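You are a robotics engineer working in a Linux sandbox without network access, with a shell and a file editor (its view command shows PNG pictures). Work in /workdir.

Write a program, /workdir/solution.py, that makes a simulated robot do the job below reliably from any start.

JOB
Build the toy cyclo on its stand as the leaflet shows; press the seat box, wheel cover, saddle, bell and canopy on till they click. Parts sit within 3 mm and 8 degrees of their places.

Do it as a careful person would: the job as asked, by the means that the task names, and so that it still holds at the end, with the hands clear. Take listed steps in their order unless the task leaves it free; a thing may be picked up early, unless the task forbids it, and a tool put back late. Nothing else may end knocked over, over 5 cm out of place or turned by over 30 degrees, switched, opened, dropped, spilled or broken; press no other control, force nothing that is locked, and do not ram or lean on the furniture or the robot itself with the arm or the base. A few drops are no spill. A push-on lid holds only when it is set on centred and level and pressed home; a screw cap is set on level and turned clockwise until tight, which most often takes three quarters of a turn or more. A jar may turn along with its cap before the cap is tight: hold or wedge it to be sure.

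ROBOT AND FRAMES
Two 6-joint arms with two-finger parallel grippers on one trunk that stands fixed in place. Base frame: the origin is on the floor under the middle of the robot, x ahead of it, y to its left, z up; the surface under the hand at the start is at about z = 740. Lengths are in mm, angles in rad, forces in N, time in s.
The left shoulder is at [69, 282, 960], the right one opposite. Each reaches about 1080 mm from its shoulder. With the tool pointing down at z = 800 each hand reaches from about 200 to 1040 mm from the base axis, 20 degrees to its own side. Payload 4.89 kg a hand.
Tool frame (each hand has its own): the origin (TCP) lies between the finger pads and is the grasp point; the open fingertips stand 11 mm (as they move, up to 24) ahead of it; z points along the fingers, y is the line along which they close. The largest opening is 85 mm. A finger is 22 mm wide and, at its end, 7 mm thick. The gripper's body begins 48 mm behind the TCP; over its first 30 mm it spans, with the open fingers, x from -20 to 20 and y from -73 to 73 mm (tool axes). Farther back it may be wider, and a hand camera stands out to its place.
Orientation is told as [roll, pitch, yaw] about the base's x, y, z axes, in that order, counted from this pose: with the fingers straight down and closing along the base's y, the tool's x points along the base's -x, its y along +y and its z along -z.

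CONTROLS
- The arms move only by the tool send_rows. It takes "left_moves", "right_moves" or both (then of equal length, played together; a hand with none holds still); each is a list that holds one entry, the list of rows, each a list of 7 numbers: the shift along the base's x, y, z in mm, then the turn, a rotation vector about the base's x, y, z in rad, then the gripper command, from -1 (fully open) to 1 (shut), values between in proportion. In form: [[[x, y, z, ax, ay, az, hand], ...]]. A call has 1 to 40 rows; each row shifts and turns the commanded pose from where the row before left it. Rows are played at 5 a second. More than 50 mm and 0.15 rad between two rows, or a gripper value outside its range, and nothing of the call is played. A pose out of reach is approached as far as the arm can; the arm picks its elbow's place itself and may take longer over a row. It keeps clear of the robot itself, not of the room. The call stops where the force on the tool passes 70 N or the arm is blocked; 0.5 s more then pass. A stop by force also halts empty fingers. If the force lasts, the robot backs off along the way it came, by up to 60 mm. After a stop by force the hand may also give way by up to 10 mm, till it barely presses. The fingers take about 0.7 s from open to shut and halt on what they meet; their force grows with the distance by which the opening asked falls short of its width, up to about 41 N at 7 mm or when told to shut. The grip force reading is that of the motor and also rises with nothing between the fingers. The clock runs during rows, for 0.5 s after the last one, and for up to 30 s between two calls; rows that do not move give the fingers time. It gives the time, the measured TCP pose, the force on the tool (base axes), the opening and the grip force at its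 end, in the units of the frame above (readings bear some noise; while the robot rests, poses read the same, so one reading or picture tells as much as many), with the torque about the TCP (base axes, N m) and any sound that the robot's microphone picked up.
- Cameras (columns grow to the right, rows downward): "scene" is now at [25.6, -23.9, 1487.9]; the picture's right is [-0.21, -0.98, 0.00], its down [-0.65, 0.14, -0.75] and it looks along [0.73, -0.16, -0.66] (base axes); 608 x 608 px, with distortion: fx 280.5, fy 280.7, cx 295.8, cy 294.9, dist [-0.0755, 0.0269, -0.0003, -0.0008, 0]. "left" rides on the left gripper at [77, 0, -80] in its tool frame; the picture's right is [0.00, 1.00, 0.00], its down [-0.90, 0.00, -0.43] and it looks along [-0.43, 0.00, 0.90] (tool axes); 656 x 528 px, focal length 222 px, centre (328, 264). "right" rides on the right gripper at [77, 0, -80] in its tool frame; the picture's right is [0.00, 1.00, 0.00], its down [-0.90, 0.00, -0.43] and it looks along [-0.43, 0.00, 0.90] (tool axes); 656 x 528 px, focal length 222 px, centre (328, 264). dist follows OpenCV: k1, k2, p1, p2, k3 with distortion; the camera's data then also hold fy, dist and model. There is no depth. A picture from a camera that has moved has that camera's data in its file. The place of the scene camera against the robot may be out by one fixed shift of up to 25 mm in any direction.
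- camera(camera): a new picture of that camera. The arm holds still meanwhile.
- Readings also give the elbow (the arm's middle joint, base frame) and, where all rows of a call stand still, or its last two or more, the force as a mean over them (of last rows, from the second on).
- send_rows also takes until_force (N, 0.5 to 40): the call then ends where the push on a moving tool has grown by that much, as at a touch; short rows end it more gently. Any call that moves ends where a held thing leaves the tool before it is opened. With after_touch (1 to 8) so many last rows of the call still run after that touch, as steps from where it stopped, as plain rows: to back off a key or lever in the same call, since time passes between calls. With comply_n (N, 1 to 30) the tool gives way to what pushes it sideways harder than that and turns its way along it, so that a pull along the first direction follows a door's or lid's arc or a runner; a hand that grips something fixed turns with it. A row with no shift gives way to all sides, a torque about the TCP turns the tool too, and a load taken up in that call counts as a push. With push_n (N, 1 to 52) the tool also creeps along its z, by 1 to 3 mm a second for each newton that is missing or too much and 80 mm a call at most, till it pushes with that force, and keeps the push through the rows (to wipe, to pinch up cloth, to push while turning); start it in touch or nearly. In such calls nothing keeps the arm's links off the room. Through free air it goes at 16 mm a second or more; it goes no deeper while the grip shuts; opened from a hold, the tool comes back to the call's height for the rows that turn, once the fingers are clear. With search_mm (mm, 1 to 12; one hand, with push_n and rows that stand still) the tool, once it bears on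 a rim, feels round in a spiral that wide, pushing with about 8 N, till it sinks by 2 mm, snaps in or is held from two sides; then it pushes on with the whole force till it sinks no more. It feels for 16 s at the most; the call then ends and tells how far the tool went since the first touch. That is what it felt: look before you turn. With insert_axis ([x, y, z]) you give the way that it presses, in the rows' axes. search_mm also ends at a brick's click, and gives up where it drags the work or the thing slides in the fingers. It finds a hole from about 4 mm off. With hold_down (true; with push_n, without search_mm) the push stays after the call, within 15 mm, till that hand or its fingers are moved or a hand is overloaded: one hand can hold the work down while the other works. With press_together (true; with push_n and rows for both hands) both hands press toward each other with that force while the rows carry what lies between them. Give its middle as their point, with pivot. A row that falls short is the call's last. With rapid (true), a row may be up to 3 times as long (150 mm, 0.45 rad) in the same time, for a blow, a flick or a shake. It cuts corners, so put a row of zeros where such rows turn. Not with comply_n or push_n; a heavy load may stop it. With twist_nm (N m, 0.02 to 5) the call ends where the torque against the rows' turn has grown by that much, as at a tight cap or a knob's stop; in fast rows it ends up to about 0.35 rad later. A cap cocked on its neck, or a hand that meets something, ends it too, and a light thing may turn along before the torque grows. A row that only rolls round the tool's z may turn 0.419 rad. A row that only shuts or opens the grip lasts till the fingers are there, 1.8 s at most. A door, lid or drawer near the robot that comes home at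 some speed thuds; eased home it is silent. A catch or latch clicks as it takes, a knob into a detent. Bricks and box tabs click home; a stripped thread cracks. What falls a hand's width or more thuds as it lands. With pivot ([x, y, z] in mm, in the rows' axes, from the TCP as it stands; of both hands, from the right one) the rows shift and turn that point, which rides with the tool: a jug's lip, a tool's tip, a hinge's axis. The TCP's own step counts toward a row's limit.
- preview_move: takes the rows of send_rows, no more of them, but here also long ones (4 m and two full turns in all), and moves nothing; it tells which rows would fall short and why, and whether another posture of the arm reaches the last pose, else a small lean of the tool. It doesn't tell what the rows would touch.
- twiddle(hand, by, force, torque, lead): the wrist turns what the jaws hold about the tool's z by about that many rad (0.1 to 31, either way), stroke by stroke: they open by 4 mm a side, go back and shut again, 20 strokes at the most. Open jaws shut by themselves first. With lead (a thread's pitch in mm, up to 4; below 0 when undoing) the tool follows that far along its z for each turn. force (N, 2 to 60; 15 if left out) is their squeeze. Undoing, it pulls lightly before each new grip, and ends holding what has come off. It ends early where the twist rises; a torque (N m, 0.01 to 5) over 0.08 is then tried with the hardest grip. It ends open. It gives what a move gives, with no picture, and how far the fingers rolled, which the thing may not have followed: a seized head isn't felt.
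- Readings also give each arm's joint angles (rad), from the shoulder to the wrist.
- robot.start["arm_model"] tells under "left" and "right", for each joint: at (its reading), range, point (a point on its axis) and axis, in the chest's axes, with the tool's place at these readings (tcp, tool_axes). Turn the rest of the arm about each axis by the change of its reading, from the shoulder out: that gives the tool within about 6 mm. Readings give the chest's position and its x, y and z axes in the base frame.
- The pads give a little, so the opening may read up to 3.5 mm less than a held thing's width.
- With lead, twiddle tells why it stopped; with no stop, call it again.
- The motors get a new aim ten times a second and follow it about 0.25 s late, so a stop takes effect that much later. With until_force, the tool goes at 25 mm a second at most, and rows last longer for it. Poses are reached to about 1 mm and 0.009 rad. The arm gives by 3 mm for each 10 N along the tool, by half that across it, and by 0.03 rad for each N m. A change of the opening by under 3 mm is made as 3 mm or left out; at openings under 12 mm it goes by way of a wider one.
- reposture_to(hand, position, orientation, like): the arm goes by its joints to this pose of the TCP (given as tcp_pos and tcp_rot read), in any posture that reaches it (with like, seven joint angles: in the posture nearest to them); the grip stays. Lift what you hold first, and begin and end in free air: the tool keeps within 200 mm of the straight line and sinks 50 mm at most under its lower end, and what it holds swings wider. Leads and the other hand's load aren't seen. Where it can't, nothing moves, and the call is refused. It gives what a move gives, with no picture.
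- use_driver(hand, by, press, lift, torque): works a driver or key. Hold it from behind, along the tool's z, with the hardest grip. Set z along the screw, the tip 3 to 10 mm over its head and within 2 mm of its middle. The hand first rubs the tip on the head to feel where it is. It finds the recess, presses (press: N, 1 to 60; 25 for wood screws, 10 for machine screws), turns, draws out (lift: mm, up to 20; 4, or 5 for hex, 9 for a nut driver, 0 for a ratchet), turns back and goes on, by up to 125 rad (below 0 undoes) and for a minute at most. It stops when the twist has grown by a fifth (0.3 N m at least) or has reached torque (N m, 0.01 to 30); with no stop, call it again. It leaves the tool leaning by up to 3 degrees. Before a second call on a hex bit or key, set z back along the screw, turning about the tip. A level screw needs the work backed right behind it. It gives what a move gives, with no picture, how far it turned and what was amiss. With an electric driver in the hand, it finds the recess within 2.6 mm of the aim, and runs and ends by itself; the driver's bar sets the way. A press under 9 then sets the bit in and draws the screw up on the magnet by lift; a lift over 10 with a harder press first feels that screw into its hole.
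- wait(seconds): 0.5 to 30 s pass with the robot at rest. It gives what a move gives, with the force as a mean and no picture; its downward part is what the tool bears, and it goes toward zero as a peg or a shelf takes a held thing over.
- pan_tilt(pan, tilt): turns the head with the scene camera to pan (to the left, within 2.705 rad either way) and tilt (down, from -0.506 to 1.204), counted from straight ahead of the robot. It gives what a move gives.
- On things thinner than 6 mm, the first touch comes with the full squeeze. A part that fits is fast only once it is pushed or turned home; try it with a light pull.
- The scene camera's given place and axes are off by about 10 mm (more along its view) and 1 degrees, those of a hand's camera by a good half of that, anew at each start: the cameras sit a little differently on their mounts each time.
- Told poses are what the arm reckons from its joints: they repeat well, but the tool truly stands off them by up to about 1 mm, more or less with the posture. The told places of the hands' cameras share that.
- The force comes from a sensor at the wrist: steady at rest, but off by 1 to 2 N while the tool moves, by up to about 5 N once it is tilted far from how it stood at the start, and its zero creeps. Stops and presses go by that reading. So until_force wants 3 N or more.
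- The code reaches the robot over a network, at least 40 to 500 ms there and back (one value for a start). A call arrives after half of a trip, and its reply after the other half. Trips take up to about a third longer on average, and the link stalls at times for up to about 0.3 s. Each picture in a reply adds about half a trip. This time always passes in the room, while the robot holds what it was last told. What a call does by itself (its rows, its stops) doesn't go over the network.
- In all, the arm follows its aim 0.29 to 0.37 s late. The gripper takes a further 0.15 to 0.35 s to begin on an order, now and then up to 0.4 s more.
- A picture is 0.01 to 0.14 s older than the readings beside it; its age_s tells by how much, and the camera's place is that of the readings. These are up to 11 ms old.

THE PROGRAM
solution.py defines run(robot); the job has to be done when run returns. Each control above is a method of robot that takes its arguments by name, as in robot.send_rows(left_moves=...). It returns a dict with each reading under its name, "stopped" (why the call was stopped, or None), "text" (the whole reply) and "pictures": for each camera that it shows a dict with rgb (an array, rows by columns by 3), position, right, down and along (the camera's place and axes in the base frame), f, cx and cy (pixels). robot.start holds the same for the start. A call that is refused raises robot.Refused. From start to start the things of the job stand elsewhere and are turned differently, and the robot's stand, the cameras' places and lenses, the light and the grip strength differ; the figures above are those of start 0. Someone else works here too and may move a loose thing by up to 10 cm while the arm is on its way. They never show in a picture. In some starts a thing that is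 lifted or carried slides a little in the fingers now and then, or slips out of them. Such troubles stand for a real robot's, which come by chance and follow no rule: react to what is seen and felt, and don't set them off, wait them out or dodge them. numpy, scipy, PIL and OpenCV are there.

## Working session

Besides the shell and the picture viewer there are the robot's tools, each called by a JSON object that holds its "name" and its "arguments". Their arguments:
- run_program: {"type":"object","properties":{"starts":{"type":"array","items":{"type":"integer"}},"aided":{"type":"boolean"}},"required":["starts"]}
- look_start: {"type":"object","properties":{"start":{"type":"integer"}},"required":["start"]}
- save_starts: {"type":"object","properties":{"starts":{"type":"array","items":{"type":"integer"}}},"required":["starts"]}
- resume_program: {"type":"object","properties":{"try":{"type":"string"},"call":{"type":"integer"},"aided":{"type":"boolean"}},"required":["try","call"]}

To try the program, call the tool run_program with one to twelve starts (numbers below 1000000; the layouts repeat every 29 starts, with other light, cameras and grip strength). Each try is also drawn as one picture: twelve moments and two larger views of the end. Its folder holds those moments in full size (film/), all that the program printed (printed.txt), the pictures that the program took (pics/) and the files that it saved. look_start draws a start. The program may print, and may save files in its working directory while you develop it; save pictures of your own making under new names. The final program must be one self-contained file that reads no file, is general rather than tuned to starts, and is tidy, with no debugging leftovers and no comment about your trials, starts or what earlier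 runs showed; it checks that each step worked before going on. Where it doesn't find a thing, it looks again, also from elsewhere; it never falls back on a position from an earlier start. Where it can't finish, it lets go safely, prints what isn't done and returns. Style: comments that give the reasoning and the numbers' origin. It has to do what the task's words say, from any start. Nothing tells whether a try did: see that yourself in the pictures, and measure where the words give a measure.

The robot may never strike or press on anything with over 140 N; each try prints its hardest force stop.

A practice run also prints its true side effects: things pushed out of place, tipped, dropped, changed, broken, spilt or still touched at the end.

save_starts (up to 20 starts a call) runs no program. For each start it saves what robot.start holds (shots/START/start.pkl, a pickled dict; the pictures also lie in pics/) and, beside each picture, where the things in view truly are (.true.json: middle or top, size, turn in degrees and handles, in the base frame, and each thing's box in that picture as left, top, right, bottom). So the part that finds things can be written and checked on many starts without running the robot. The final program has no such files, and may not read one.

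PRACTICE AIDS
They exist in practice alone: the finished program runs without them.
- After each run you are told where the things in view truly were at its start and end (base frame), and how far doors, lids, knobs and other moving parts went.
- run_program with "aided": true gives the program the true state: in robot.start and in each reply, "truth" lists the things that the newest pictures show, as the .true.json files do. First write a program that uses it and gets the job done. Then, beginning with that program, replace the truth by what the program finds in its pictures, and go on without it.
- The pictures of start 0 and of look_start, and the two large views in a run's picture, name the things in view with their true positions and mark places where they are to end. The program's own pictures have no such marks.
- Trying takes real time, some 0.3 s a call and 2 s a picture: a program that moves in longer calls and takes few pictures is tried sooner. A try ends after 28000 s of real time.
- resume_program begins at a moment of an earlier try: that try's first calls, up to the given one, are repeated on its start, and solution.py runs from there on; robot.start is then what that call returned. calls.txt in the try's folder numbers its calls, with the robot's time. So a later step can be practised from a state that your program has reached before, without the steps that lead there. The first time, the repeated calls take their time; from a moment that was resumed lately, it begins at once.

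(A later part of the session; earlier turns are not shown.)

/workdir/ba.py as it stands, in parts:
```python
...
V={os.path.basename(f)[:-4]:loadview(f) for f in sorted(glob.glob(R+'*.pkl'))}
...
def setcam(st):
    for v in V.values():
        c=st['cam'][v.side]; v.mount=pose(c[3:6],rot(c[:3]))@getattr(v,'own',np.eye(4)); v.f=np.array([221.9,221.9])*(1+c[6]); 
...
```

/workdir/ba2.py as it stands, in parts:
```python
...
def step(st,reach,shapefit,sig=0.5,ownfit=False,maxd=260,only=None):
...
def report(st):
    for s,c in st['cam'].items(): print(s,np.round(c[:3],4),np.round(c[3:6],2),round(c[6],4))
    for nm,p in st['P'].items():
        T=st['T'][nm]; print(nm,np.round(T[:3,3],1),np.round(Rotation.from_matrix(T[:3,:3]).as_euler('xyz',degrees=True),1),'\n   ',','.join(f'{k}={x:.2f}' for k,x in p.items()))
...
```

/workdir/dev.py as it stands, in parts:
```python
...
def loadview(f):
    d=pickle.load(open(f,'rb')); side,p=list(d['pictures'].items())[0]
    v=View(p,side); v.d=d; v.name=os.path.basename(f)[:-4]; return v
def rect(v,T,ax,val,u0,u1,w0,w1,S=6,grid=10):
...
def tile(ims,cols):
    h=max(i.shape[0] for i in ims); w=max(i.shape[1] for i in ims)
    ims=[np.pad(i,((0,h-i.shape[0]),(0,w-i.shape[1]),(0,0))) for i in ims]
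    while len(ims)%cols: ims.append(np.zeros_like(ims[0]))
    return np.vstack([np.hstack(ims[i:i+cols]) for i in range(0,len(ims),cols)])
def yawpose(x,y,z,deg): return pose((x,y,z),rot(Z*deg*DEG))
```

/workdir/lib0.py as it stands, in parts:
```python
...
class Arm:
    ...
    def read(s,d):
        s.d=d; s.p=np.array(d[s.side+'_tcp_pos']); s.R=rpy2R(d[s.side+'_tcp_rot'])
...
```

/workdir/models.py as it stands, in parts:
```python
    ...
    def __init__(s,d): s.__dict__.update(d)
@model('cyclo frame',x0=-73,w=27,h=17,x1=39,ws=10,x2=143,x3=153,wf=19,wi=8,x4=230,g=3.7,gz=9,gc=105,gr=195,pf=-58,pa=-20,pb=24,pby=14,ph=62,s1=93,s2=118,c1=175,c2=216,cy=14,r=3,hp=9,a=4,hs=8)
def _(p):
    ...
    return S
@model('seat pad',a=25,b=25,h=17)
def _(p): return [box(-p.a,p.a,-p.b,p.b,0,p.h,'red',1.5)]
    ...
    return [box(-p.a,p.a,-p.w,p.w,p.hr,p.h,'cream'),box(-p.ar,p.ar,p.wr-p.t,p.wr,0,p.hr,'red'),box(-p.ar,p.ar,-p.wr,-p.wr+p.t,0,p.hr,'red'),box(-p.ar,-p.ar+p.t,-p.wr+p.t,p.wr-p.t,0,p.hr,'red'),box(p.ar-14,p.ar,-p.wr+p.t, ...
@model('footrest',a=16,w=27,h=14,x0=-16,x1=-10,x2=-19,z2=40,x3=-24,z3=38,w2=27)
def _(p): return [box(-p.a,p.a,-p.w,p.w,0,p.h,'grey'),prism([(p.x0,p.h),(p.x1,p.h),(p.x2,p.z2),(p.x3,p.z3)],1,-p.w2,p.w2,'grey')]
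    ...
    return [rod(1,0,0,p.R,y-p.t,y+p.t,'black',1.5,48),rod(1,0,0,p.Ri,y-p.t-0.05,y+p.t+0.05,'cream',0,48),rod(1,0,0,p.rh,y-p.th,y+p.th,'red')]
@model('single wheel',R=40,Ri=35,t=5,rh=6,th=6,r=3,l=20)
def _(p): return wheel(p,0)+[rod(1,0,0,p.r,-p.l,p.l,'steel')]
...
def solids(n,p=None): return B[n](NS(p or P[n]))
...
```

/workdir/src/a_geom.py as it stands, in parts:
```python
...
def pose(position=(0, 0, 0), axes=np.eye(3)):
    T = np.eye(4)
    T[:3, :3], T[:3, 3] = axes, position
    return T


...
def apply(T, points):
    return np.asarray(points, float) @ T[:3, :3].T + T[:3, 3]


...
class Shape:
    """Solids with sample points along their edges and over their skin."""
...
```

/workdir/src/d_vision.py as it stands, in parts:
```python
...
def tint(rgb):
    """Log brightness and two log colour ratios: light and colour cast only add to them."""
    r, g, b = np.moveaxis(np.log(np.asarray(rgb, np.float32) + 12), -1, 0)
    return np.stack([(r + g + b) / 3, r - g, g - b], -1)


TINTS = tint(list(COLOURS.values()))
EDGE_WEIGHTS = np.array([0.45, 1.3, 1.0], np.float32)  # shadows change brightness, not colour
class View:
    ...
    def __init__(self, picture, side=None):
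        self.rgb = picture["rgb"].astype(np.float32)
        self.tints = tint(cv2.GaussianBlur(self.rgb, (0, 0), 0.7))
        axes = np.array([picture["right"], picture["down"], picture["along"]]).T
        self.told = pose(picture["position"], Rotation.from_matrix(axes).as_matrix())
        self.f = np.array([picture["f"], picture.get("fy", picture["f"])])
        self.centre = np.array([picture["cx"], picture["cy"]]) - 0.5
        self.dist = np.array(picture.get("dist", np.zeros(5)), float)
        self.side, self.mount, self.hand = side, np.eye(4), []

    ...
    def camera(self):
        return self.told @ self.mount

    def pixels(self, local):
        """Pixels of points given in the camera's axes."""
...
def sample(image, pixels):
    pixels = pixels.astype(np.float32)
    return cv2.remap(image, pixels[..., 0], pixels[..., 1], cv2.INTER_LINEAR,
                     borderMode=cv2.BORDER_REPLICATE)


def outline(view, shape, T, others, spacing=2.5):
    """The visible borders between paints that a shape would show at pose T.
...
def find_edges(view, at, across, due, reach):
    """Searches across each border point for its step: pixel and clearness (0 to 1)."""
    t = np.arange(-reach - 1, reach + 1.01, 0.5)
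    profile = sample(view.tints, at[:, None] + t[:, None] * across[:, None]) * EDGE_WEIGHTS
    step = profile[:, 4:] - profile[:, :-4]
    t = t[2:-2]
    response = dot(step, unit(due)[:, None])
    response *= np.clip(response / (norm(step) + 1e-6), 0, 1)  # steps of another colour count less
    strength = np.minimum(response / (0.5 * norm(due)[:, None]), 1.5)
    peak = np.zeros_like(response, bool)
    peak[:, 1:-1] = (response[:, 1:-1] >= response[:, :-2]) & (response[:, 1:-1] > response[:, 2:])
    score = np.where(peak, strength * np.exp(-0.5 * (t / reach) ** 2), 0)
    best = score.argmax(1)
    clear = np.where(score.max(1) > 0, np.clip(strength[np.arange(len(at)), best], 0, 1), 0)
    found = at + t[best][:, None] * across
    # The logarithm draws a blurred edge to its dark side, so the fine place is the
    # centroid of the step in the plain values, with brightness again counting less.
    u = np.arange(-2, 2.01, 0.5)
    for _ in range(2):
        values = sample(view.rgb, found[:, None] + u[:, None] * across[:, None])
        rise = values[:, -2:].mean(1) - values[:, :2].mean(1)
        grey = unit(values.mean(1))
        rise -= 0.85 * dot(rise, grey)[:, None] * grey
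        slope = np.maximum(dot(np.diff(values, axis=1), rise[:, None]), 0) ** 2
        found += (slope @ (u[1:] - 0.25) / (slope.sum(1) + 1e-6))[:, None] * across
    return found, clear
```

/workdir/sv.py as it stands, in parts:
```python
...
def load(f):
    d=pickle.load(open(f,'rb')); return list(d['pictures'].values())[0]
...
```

View /workdir/v/a.png

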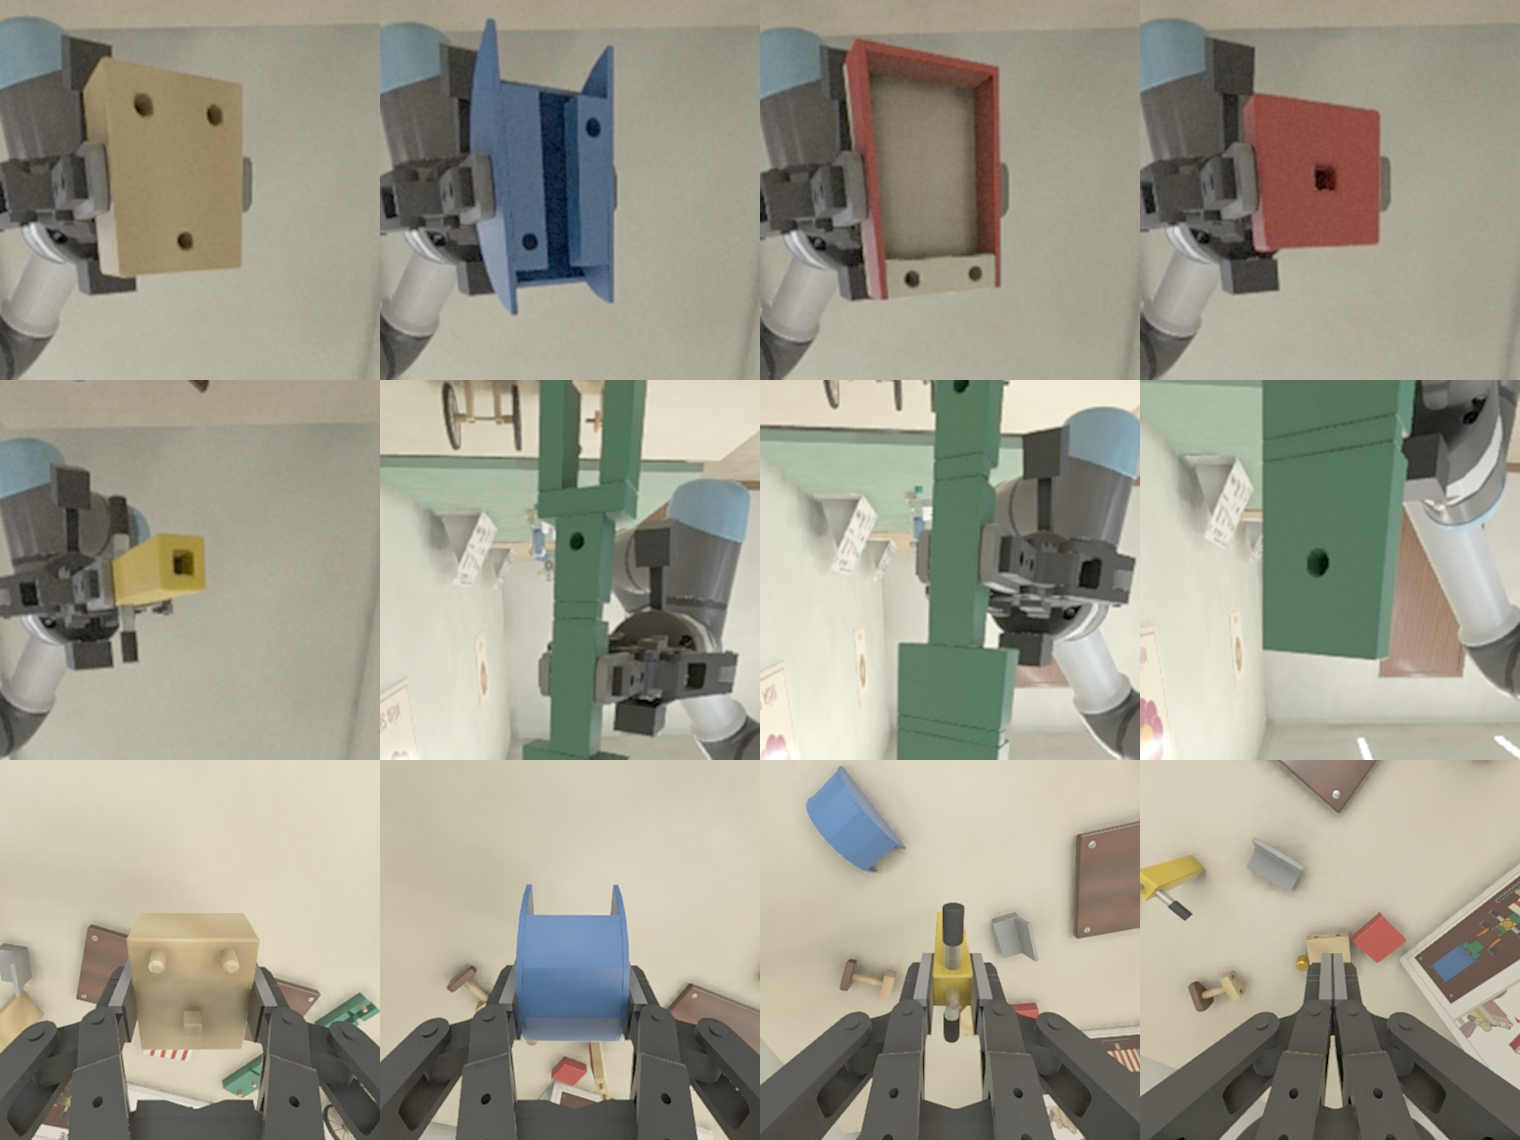

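```bash
cd /workdir; cat > r3.py <<'E'
from dev import *
R='runs/007_start2/'
st=pickle.load(open('st.pkl','rb'))
def tool(d,s): return pose(d[s+'_tcp_pos'],Rotation.from_euler('xyz',d[s+'_tcp_rot']).as_matrix()@TOOL_DOWN)
def lv(n):
    v=loadview(R+n+'.pkl'); c=st['cam'][v.side]; v.mount=pose(c[3:6],rot(c[:3])); v.rgb=255*(v.rgb/255)**0.7; return v
if __name__=='__main__':
    F=pose((0,0,0),np.diag([-1.,1,-1]))
    ims=[]
    for n in ['g0_85','g0_30']:
        v=lv(n); T=tool(v.d,'right')@F; print(apply(inv(T),v.camera[:3,3]))
        sg=np.sign(apply(inv(T),v.camera[:3,3])[0])
        ims.append(rect(v,T,0,sg*14,-85,85,-30,190,S=3,grid=20))
    v=lv('g1_30'); T=tool(v.d,'right')@F; ims.append(rect(v,T,1,0,-115,85,-30,190,S=3,grid=20))
    cv2.imwrite('v/a.png',np.hstack(ims))
E
python3 r3.py
```

```text
Traceback (most recent call last):
  File "/workdir/r3.py", line 11, in <module>
    v=lv(n); T=tool(v.d,'right')@F; print(apply(inv(T),v.camera[:3,3]))
               ~~~~^^^^^^^^^^^^^
  File "/workdir/r3.py", line 4, in tool
    def tool(d,s): return pose(d[s+'_tcp_pos'],Rotation.from_euler('xyz',d[s+'_tcp_rot']).as_matrix()@TOOL_DOWN)
                               ~^^^^^^^^^^^^^^
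KeyError: 'right_tcp_pos'
```

View /workdir/v/a.png

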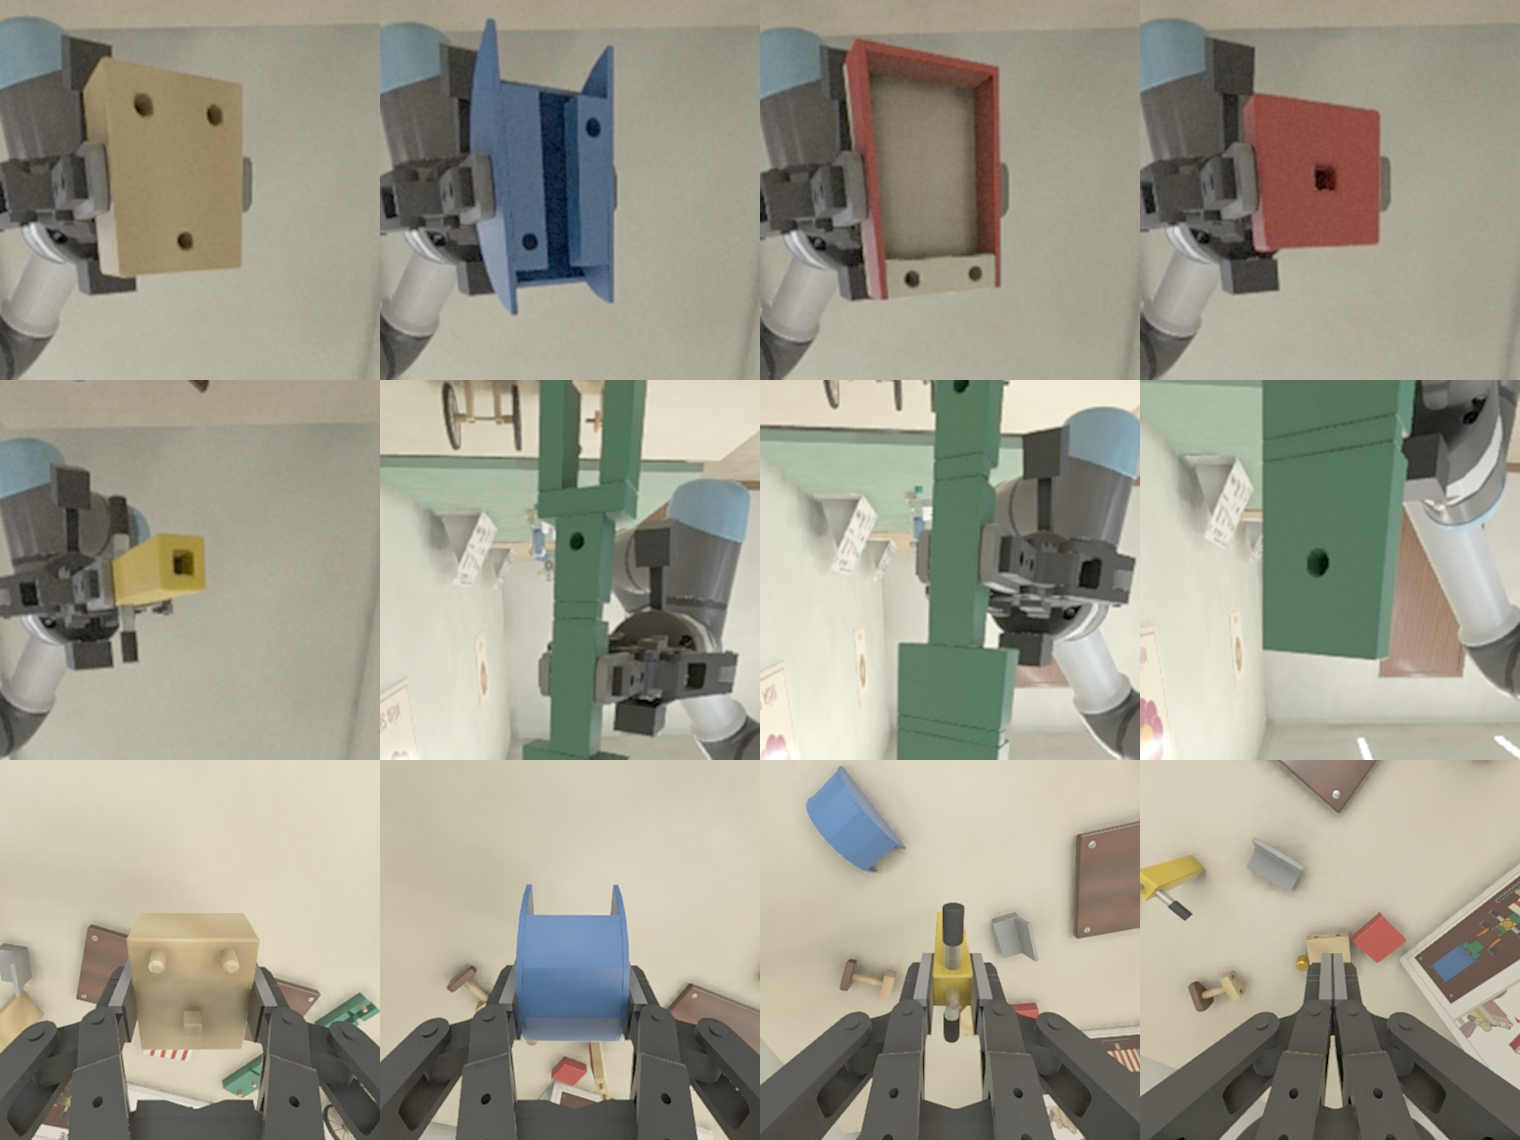

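```bash
cd /workdir; rm v/a.png; sed -i "s/v=lv(n); T=tool(v.d,'right')@F;/v=lv(n); T=yawpose(600,-120,1000,90);/; s/T=tool(v.d,'right')@F; ims/T=yawpose(600,-120,1000,0); ims/" r3.py; python3 r3.py
```

```text
[190.15450977  48.91034277 124.23031465]
[190.25466197  48.91060106 124.23031395]
```

View /workdir/v/a.png

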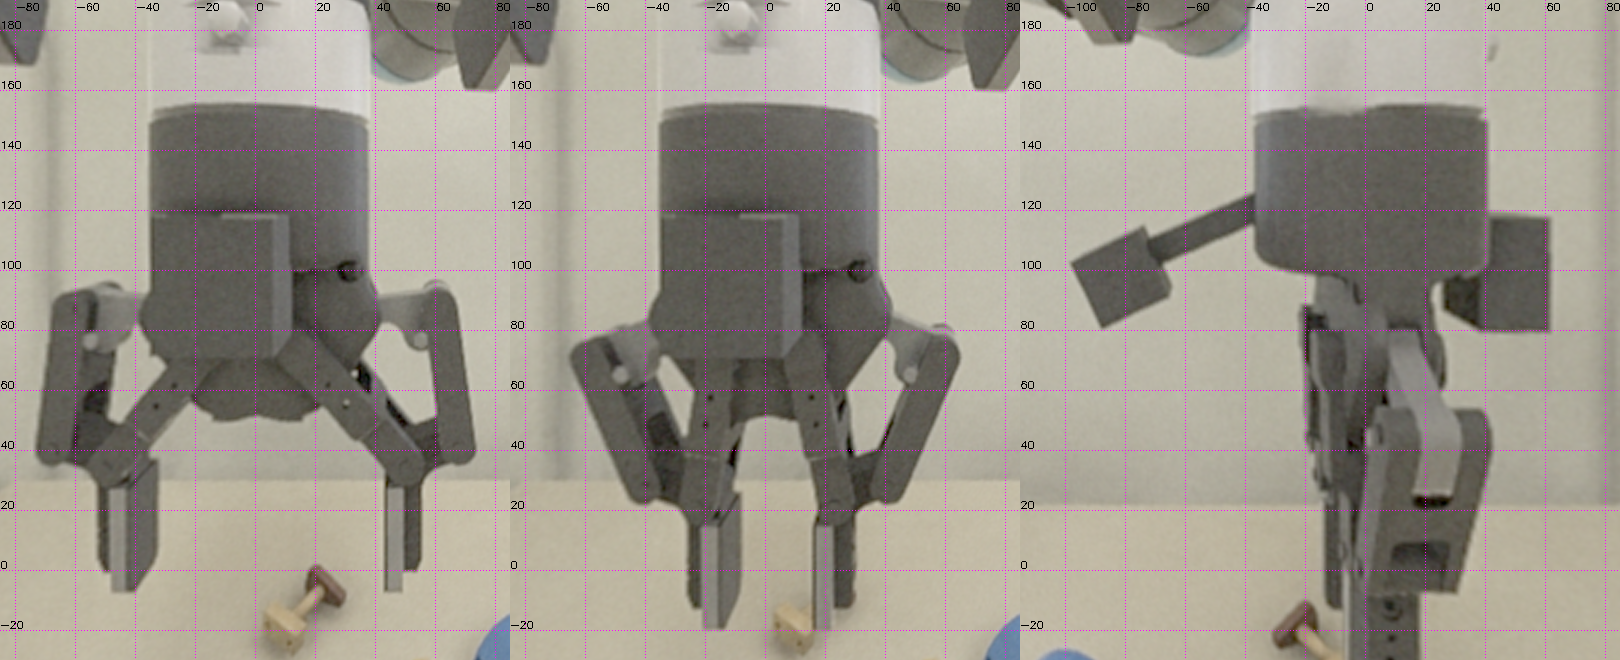

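```bash
cd /workdir; python3 - <<'E'
s=open('src/d_vision.py').read()
s=s.replace("values = sample(view.rgb, found[:, None] + u[:, None] * across[:, None])","values = sample(view.light, found[:, None] + u[:, None] * across[:, None])")
s=s.replace("        self.tints = tint(","        self.light = 255 * (self.rgb / 255) ** GAMMA\n        self.tints = tint(")
s=s.replace("TINTS = tint(","GAMMA = float(os.environ.get('GAMMA',2.2))\nTINTS = tint(")
open('src/d_vision.py','w').write(s)
E
cat > ba3.py <<'E'
from ba2 import *
st=pickle.load(open('st.pkl','rb'))
for m,v in V.items(): v.own=st['own'][m]
for i in range(5): step(st,2.5,1,0.4,True)
if len(sys.argv)>1: report(st); pickle.dump(st,open('st2.pkl','wb'))
else:
  p=st['P']; print(p['seat pad'],p['cyclo frame']['w'],p['seat box']['w'],p['canopy']['sw'],p['single wheel']['R'],p['single wheel']['Ri'],p['handlebar']['a'],p['footrest']['w'])
E
GAMMA=1.5 python3 ba3.py | tail -2 & GAMMA=2.2 python3 ba3.py 1 | tail -33; wait
cat > r4.py <<'E'
from r3 import *
from models import *
import models
def fit6(v,sh,T):
    for reach in (25,18,12,8,6,4,3,3,3):
        pts,ac,due,idx=outline(v,sh,T,[]); W=apply(T,pts); L=apply(inv(v.camera),W); at=v.pixels(L); fd,cl=find_edges(v,at,ac,due,reach); r=dot(fd-at,ac)
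        gl=np.c_[ac*v.f/L[:,2:],-dot(ac*v.f,L[:,:2])/L[:,2]**2]; gw=gl@v.camera[:3,:3].T; J=np.c_[np.cross(W-T[:3,3],gw),gw]
        w=cl**2/(1+(r/(reach/4))**2); d=np.linalg.solve((J.T*w)@J+np.diag([3e4]*3+[0.5]*3),J.T@(w*r)); T=pose(T[:3,3]+d[3:],rot(d[:3])@T[:3,:3])
    return T
Rh=rot(Z*60*DEG)@rot(-Y*85*DEG); Th=pose([600,100,1080.],Rh); ims=[]
for f,n,z,yaw in [('seat_box','seat box',763,180),('cover','wheel cover',770,180),('canopy','canopy',764,0)]:
    v=loadview(R+f'under_{f}.pkl'); c=st['cam'][v.side]; v.mount=pose(c[3:6],rot(c[:3]))
    T=Th@yawpose(0,0,740-z,yaw); T2=fit6(v,Shape(solids(n,st['P'][n])),T); print(n,(inv(T)@T2)[:3,3]); v.rgb=255*(v.rgb/255)**0.7
    ims.append(rect(v,T2,2,0,-50,50,-30,30,S=5))
Th=pose([600,-100,1080.],rot(-Z*60*DEG)@rot(-Y*85*DEG)); T=Th@yawpose(0,0,-25,180)@pose((-75,0,0))
for k,u in ((2,-85),(1,20),(0,90)):
    v=loadview(R+f'under_frame{k}.pkl'); c=st['cam'][v.side]; v.mount=pose(c[3:6],rot(c[:3])); T2=fit6(v,Shape(solids('cyclo frame',st['P']['cyclo frame'])),T); print((inv(T)@T2)[:3,3]); v.rgb=255*(v.rgb/255)**0.7
    ims.append(rect(v,T2,2,0,u,u+100,-30,30,S=5))
cv2.imwrite('v/a.png',tile(ims,3))
E
rm v/a.png; python3 r4.py
```

```text
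stand:0.23 seat p:0.13 backre:0.19 bell:0.18 footre:0.20 canopy:0.11 saddle:0.21 handle:0.14 cyclo :0.16 wheel :0.12 rack:0.30 front :0.30 single:0.33 pedal :0.16 seat b:0.20
left [-0.0047  0.0048 -0.0011] [ 1.95 -0.74 -1.92] -0.0014
right [-0.0071  0.0068 -0.0038] [-2.   -0.14 -1.62] -0.0002
cyclo frame [708.3 223.9 739.9] [ -0.    0.  159.7] 
    x0=-74.88,w=26.89,h=15.76,x1=37.95,ws=10.92,x2=142.22,x3=151.99,wf=19.91,wi=8.16,x4=227.95,g=3.74,gz=7.68,gc=105.12,gr=195.17,pf=-56.94,pa=-19.95,pb=24.10,pby=14.00,ph=62.14,s1=93.15,s2=117.15,c1=175.14,c2=215.12,cy=14.02,r=2.95,hp=9.35,a=3.73,hs=10.19
stand [569.9 172.1 739.9] [ -0.  -0. -90.] 
    x0=-49.12,x1=294.35,w=64.26,h=12.05,fa=6.52,fw=21.77,H=43.67,xr=171.96,ra=6.63,rw=8.67,r1=4.62,r2=3.04,h1=9.41,h2=9.47,sx0=-38.05,sx1=283.02,sy=52.04,sr=3.42
seat pad [ 766.8 -203.8  739.9] [  0.    0.  173.3] 
    a=24.74,b=24.80,h=16.94
seat box [418.6 -15.4 739.9] [   0.     0.  -161.2] 
    a=33.73,w=26.73,h=27.55,px=-9.00,bx=25.60,by=16.12,r=2.70,hp=8.68,s=4.00,hs=8.00
backrest [ 676.9 -191.5  739.9] [  0.    0.  127.5] 
    a=6.84,w=26.88,h=79.74,cx=-11.78,cw=22.63,c0=22.33,c1=64.87,py=14.01,px=0.05,r=3.05,hp=9.21
handlebar [ 536.  -267.6  739.9] [   0.    -0.  -102.7] 
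    a=9.85,b=9.87,h=79.85,z=72.01,bx=-0.01,rb=4.01,rg=4.98,g0=24.03,g1=42.00,r=3.05,hp=9.08
bell [ 710.8 -297.6  739.9] [-0.  0. -0.] 
    r=9.02,h=9.52,r1=8.87,h1=13.73,r2=5.52,h2=16.71
canopy [684.4  38.7 739.9] [ -0.   -0.  -84.4] 
    a=41.19,w=26.98,h=19.13,hr=16.78,t=3.16,s0=-29.99,sp=18.00,sw=4.07,sy=26.03,ar=41.00,wr=26.91
footrest [ 598.5 -210.7  739.9] [ -0.   0. -82.] 
    a=15.94,w=26.83,h=15.90,x0=-15.74,x1=-9.14,x2=-19.39,z2=40.34,x3=-23.80,z3=37.46,w2=26.82
wheel cover [ 446.1 -347.   739.9] [   0.    -0.  -156.1] 
    R=47.22,zc=-4.96,w=23.37,t=2.65,Rs=47.51,a0=0.59
saddle [ 656.1 -379.9  752.9] [ 89.7 -10.2 -30.2] 
    a=18.87,w=9.95,h=13.64,r=4.95,z0=56.31,z1=67.34,xn=-23.78,wn=5.23,xm=8.68,wm=14.55,xb=15.40,wb=13.86,xe=19.37,we=8.75,px=-0.07
single wheel [610.  425.9 785.7] [  0.1  10.7 -90. ] 
    R=39.84,Ri=33.44,t=4.57,rh=6.07,th=7.25,r=2.75,l=20.02
front wheel pair [715.1 424.4 785.6] [  0.    8.7 -90. ] 
    R=39.83,Ri=33.47,t=4.59,rh=7.16,th=3.42,r=2.90,y=50.01,rs=5.84,ys=28.50
pedal crank [524.9 425.8 785.6] [  0.1 -14.8 -90. ] 
    R=13.85,y0=12.03,y1=18.03,r=2.55,px=14.00,pa=5.77,ph=2.59,y2=33.74
rack [610.  425.1 739.9] [ -0.   0. -90.] 
    w=19.98,y0=-115.04,y1=144.95,h=3.56,a=11.86,H=49.57,yc=-85.11,bc=8.90,ys=12.97,bs=3.87,yp=105.01,dp=20.99,bp=4.85,g=2.50,hz=43.52
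stand:0.23 seat p:0.12 backre:0.22 bell:0.17 footre:0.21 canopy:0.10 saddle:0.21 handle:0.15 cyclo :0.15 wheel :0.11 rack:0.29 front :0.31 single:0.34 pedal :0.19 seat b:0.18
{'a': np.float64(24.76287158077664), 'b': np.float64(24.76894665781393), 'h': np.float64(16.67976015651103)} 26.7976673953287 26.73112701756133 3.9707202263211197 39.73657426282946 33.47097370482185 9.800319706040927 26.792971671030593
seat box [ 0.32238398  0.13223891 -0.61299778]
wheel cover [-0.34036835 -0.64929013 -0.05121481]
canopy [-0.16153932  0.31240752 -1.11340577]
[ 1.44708788 -0.22092459 -0.91197644]
[ 1.28892157 -0.81415925 -0.58554776]
[ 0.77095405 -0.71407991 -0.8042058 ]
```

View /workdir/v/a.png

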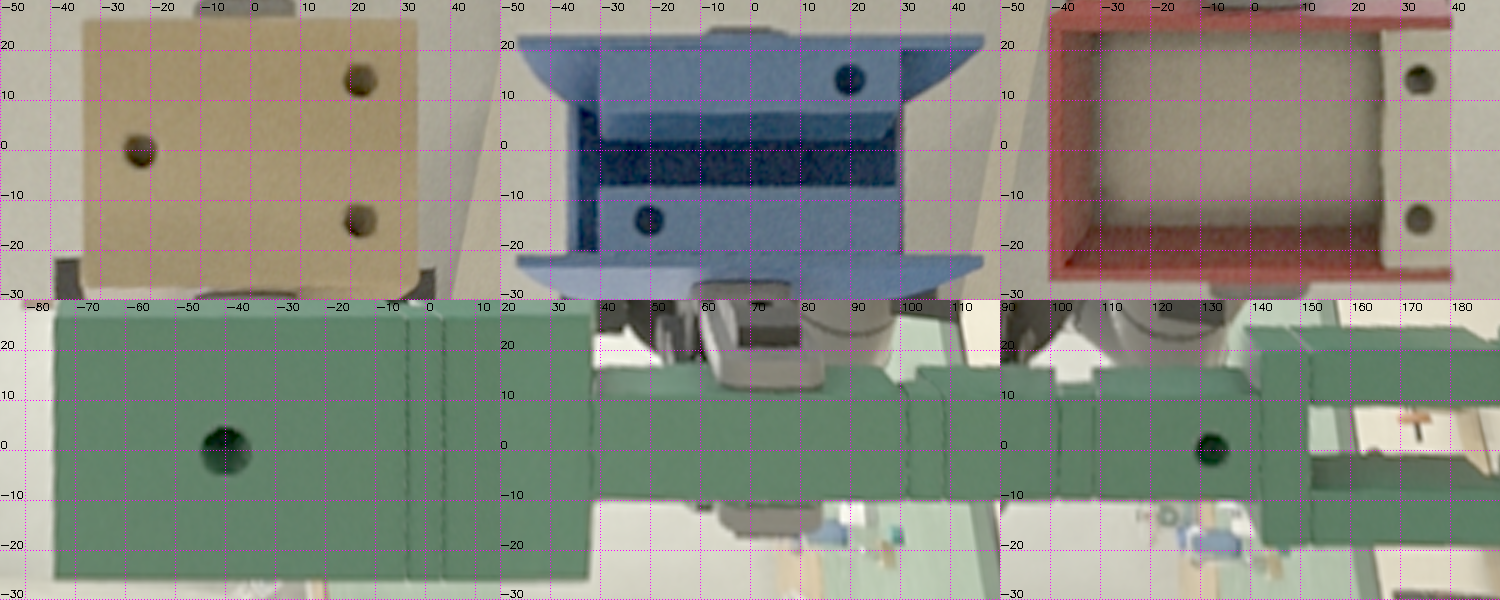

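```bash
cd /workdir; cat > r5.py <<'E'
from ba2 import *
st=pickle.load(open('st2.pkl','rb'))
for m,v in V.items(): v.own=st['own'][m]
setcam(st); T=st['T']
ims=[rect(V['seat_box_0'],T['seat box'],2,36.5,-40,40,-30,30,S=4.8),rect(V['seat_box_2'],T['seat box'],1,0,-40,40,0,60,S=4.8),
rect(V['saddle_3'],T['saddle'],2,0,-40,40,-30,30,S=4.8),rect(V['saddle_2'],T['saddle'],2,68,-40,40,-30,30,S=4.8),
rect(V['frame1_2'],T['cyclo frame'],1,-11,70,150,-20,40,S=4.8),rect(V['frame1_3'],T['cyclo frame'],1,11,70,150,-20,40,S=4.8),
rect(V['wheel_cover_2'],T['wheel cover'],1,23.5,-50,50,-10,50,S=3.8),rect(V['front_wheel_pair_2'],T['front wheel pair']@pose((0,0,0),rot(Y*(-40*DEG))),2,0,-40,40,5,65,S=4.8)]
cv2.imwrite('v/a.png',tile(ims,4))
E
rm v/a.png; python3 r5.py
```

```text
(no output)
```

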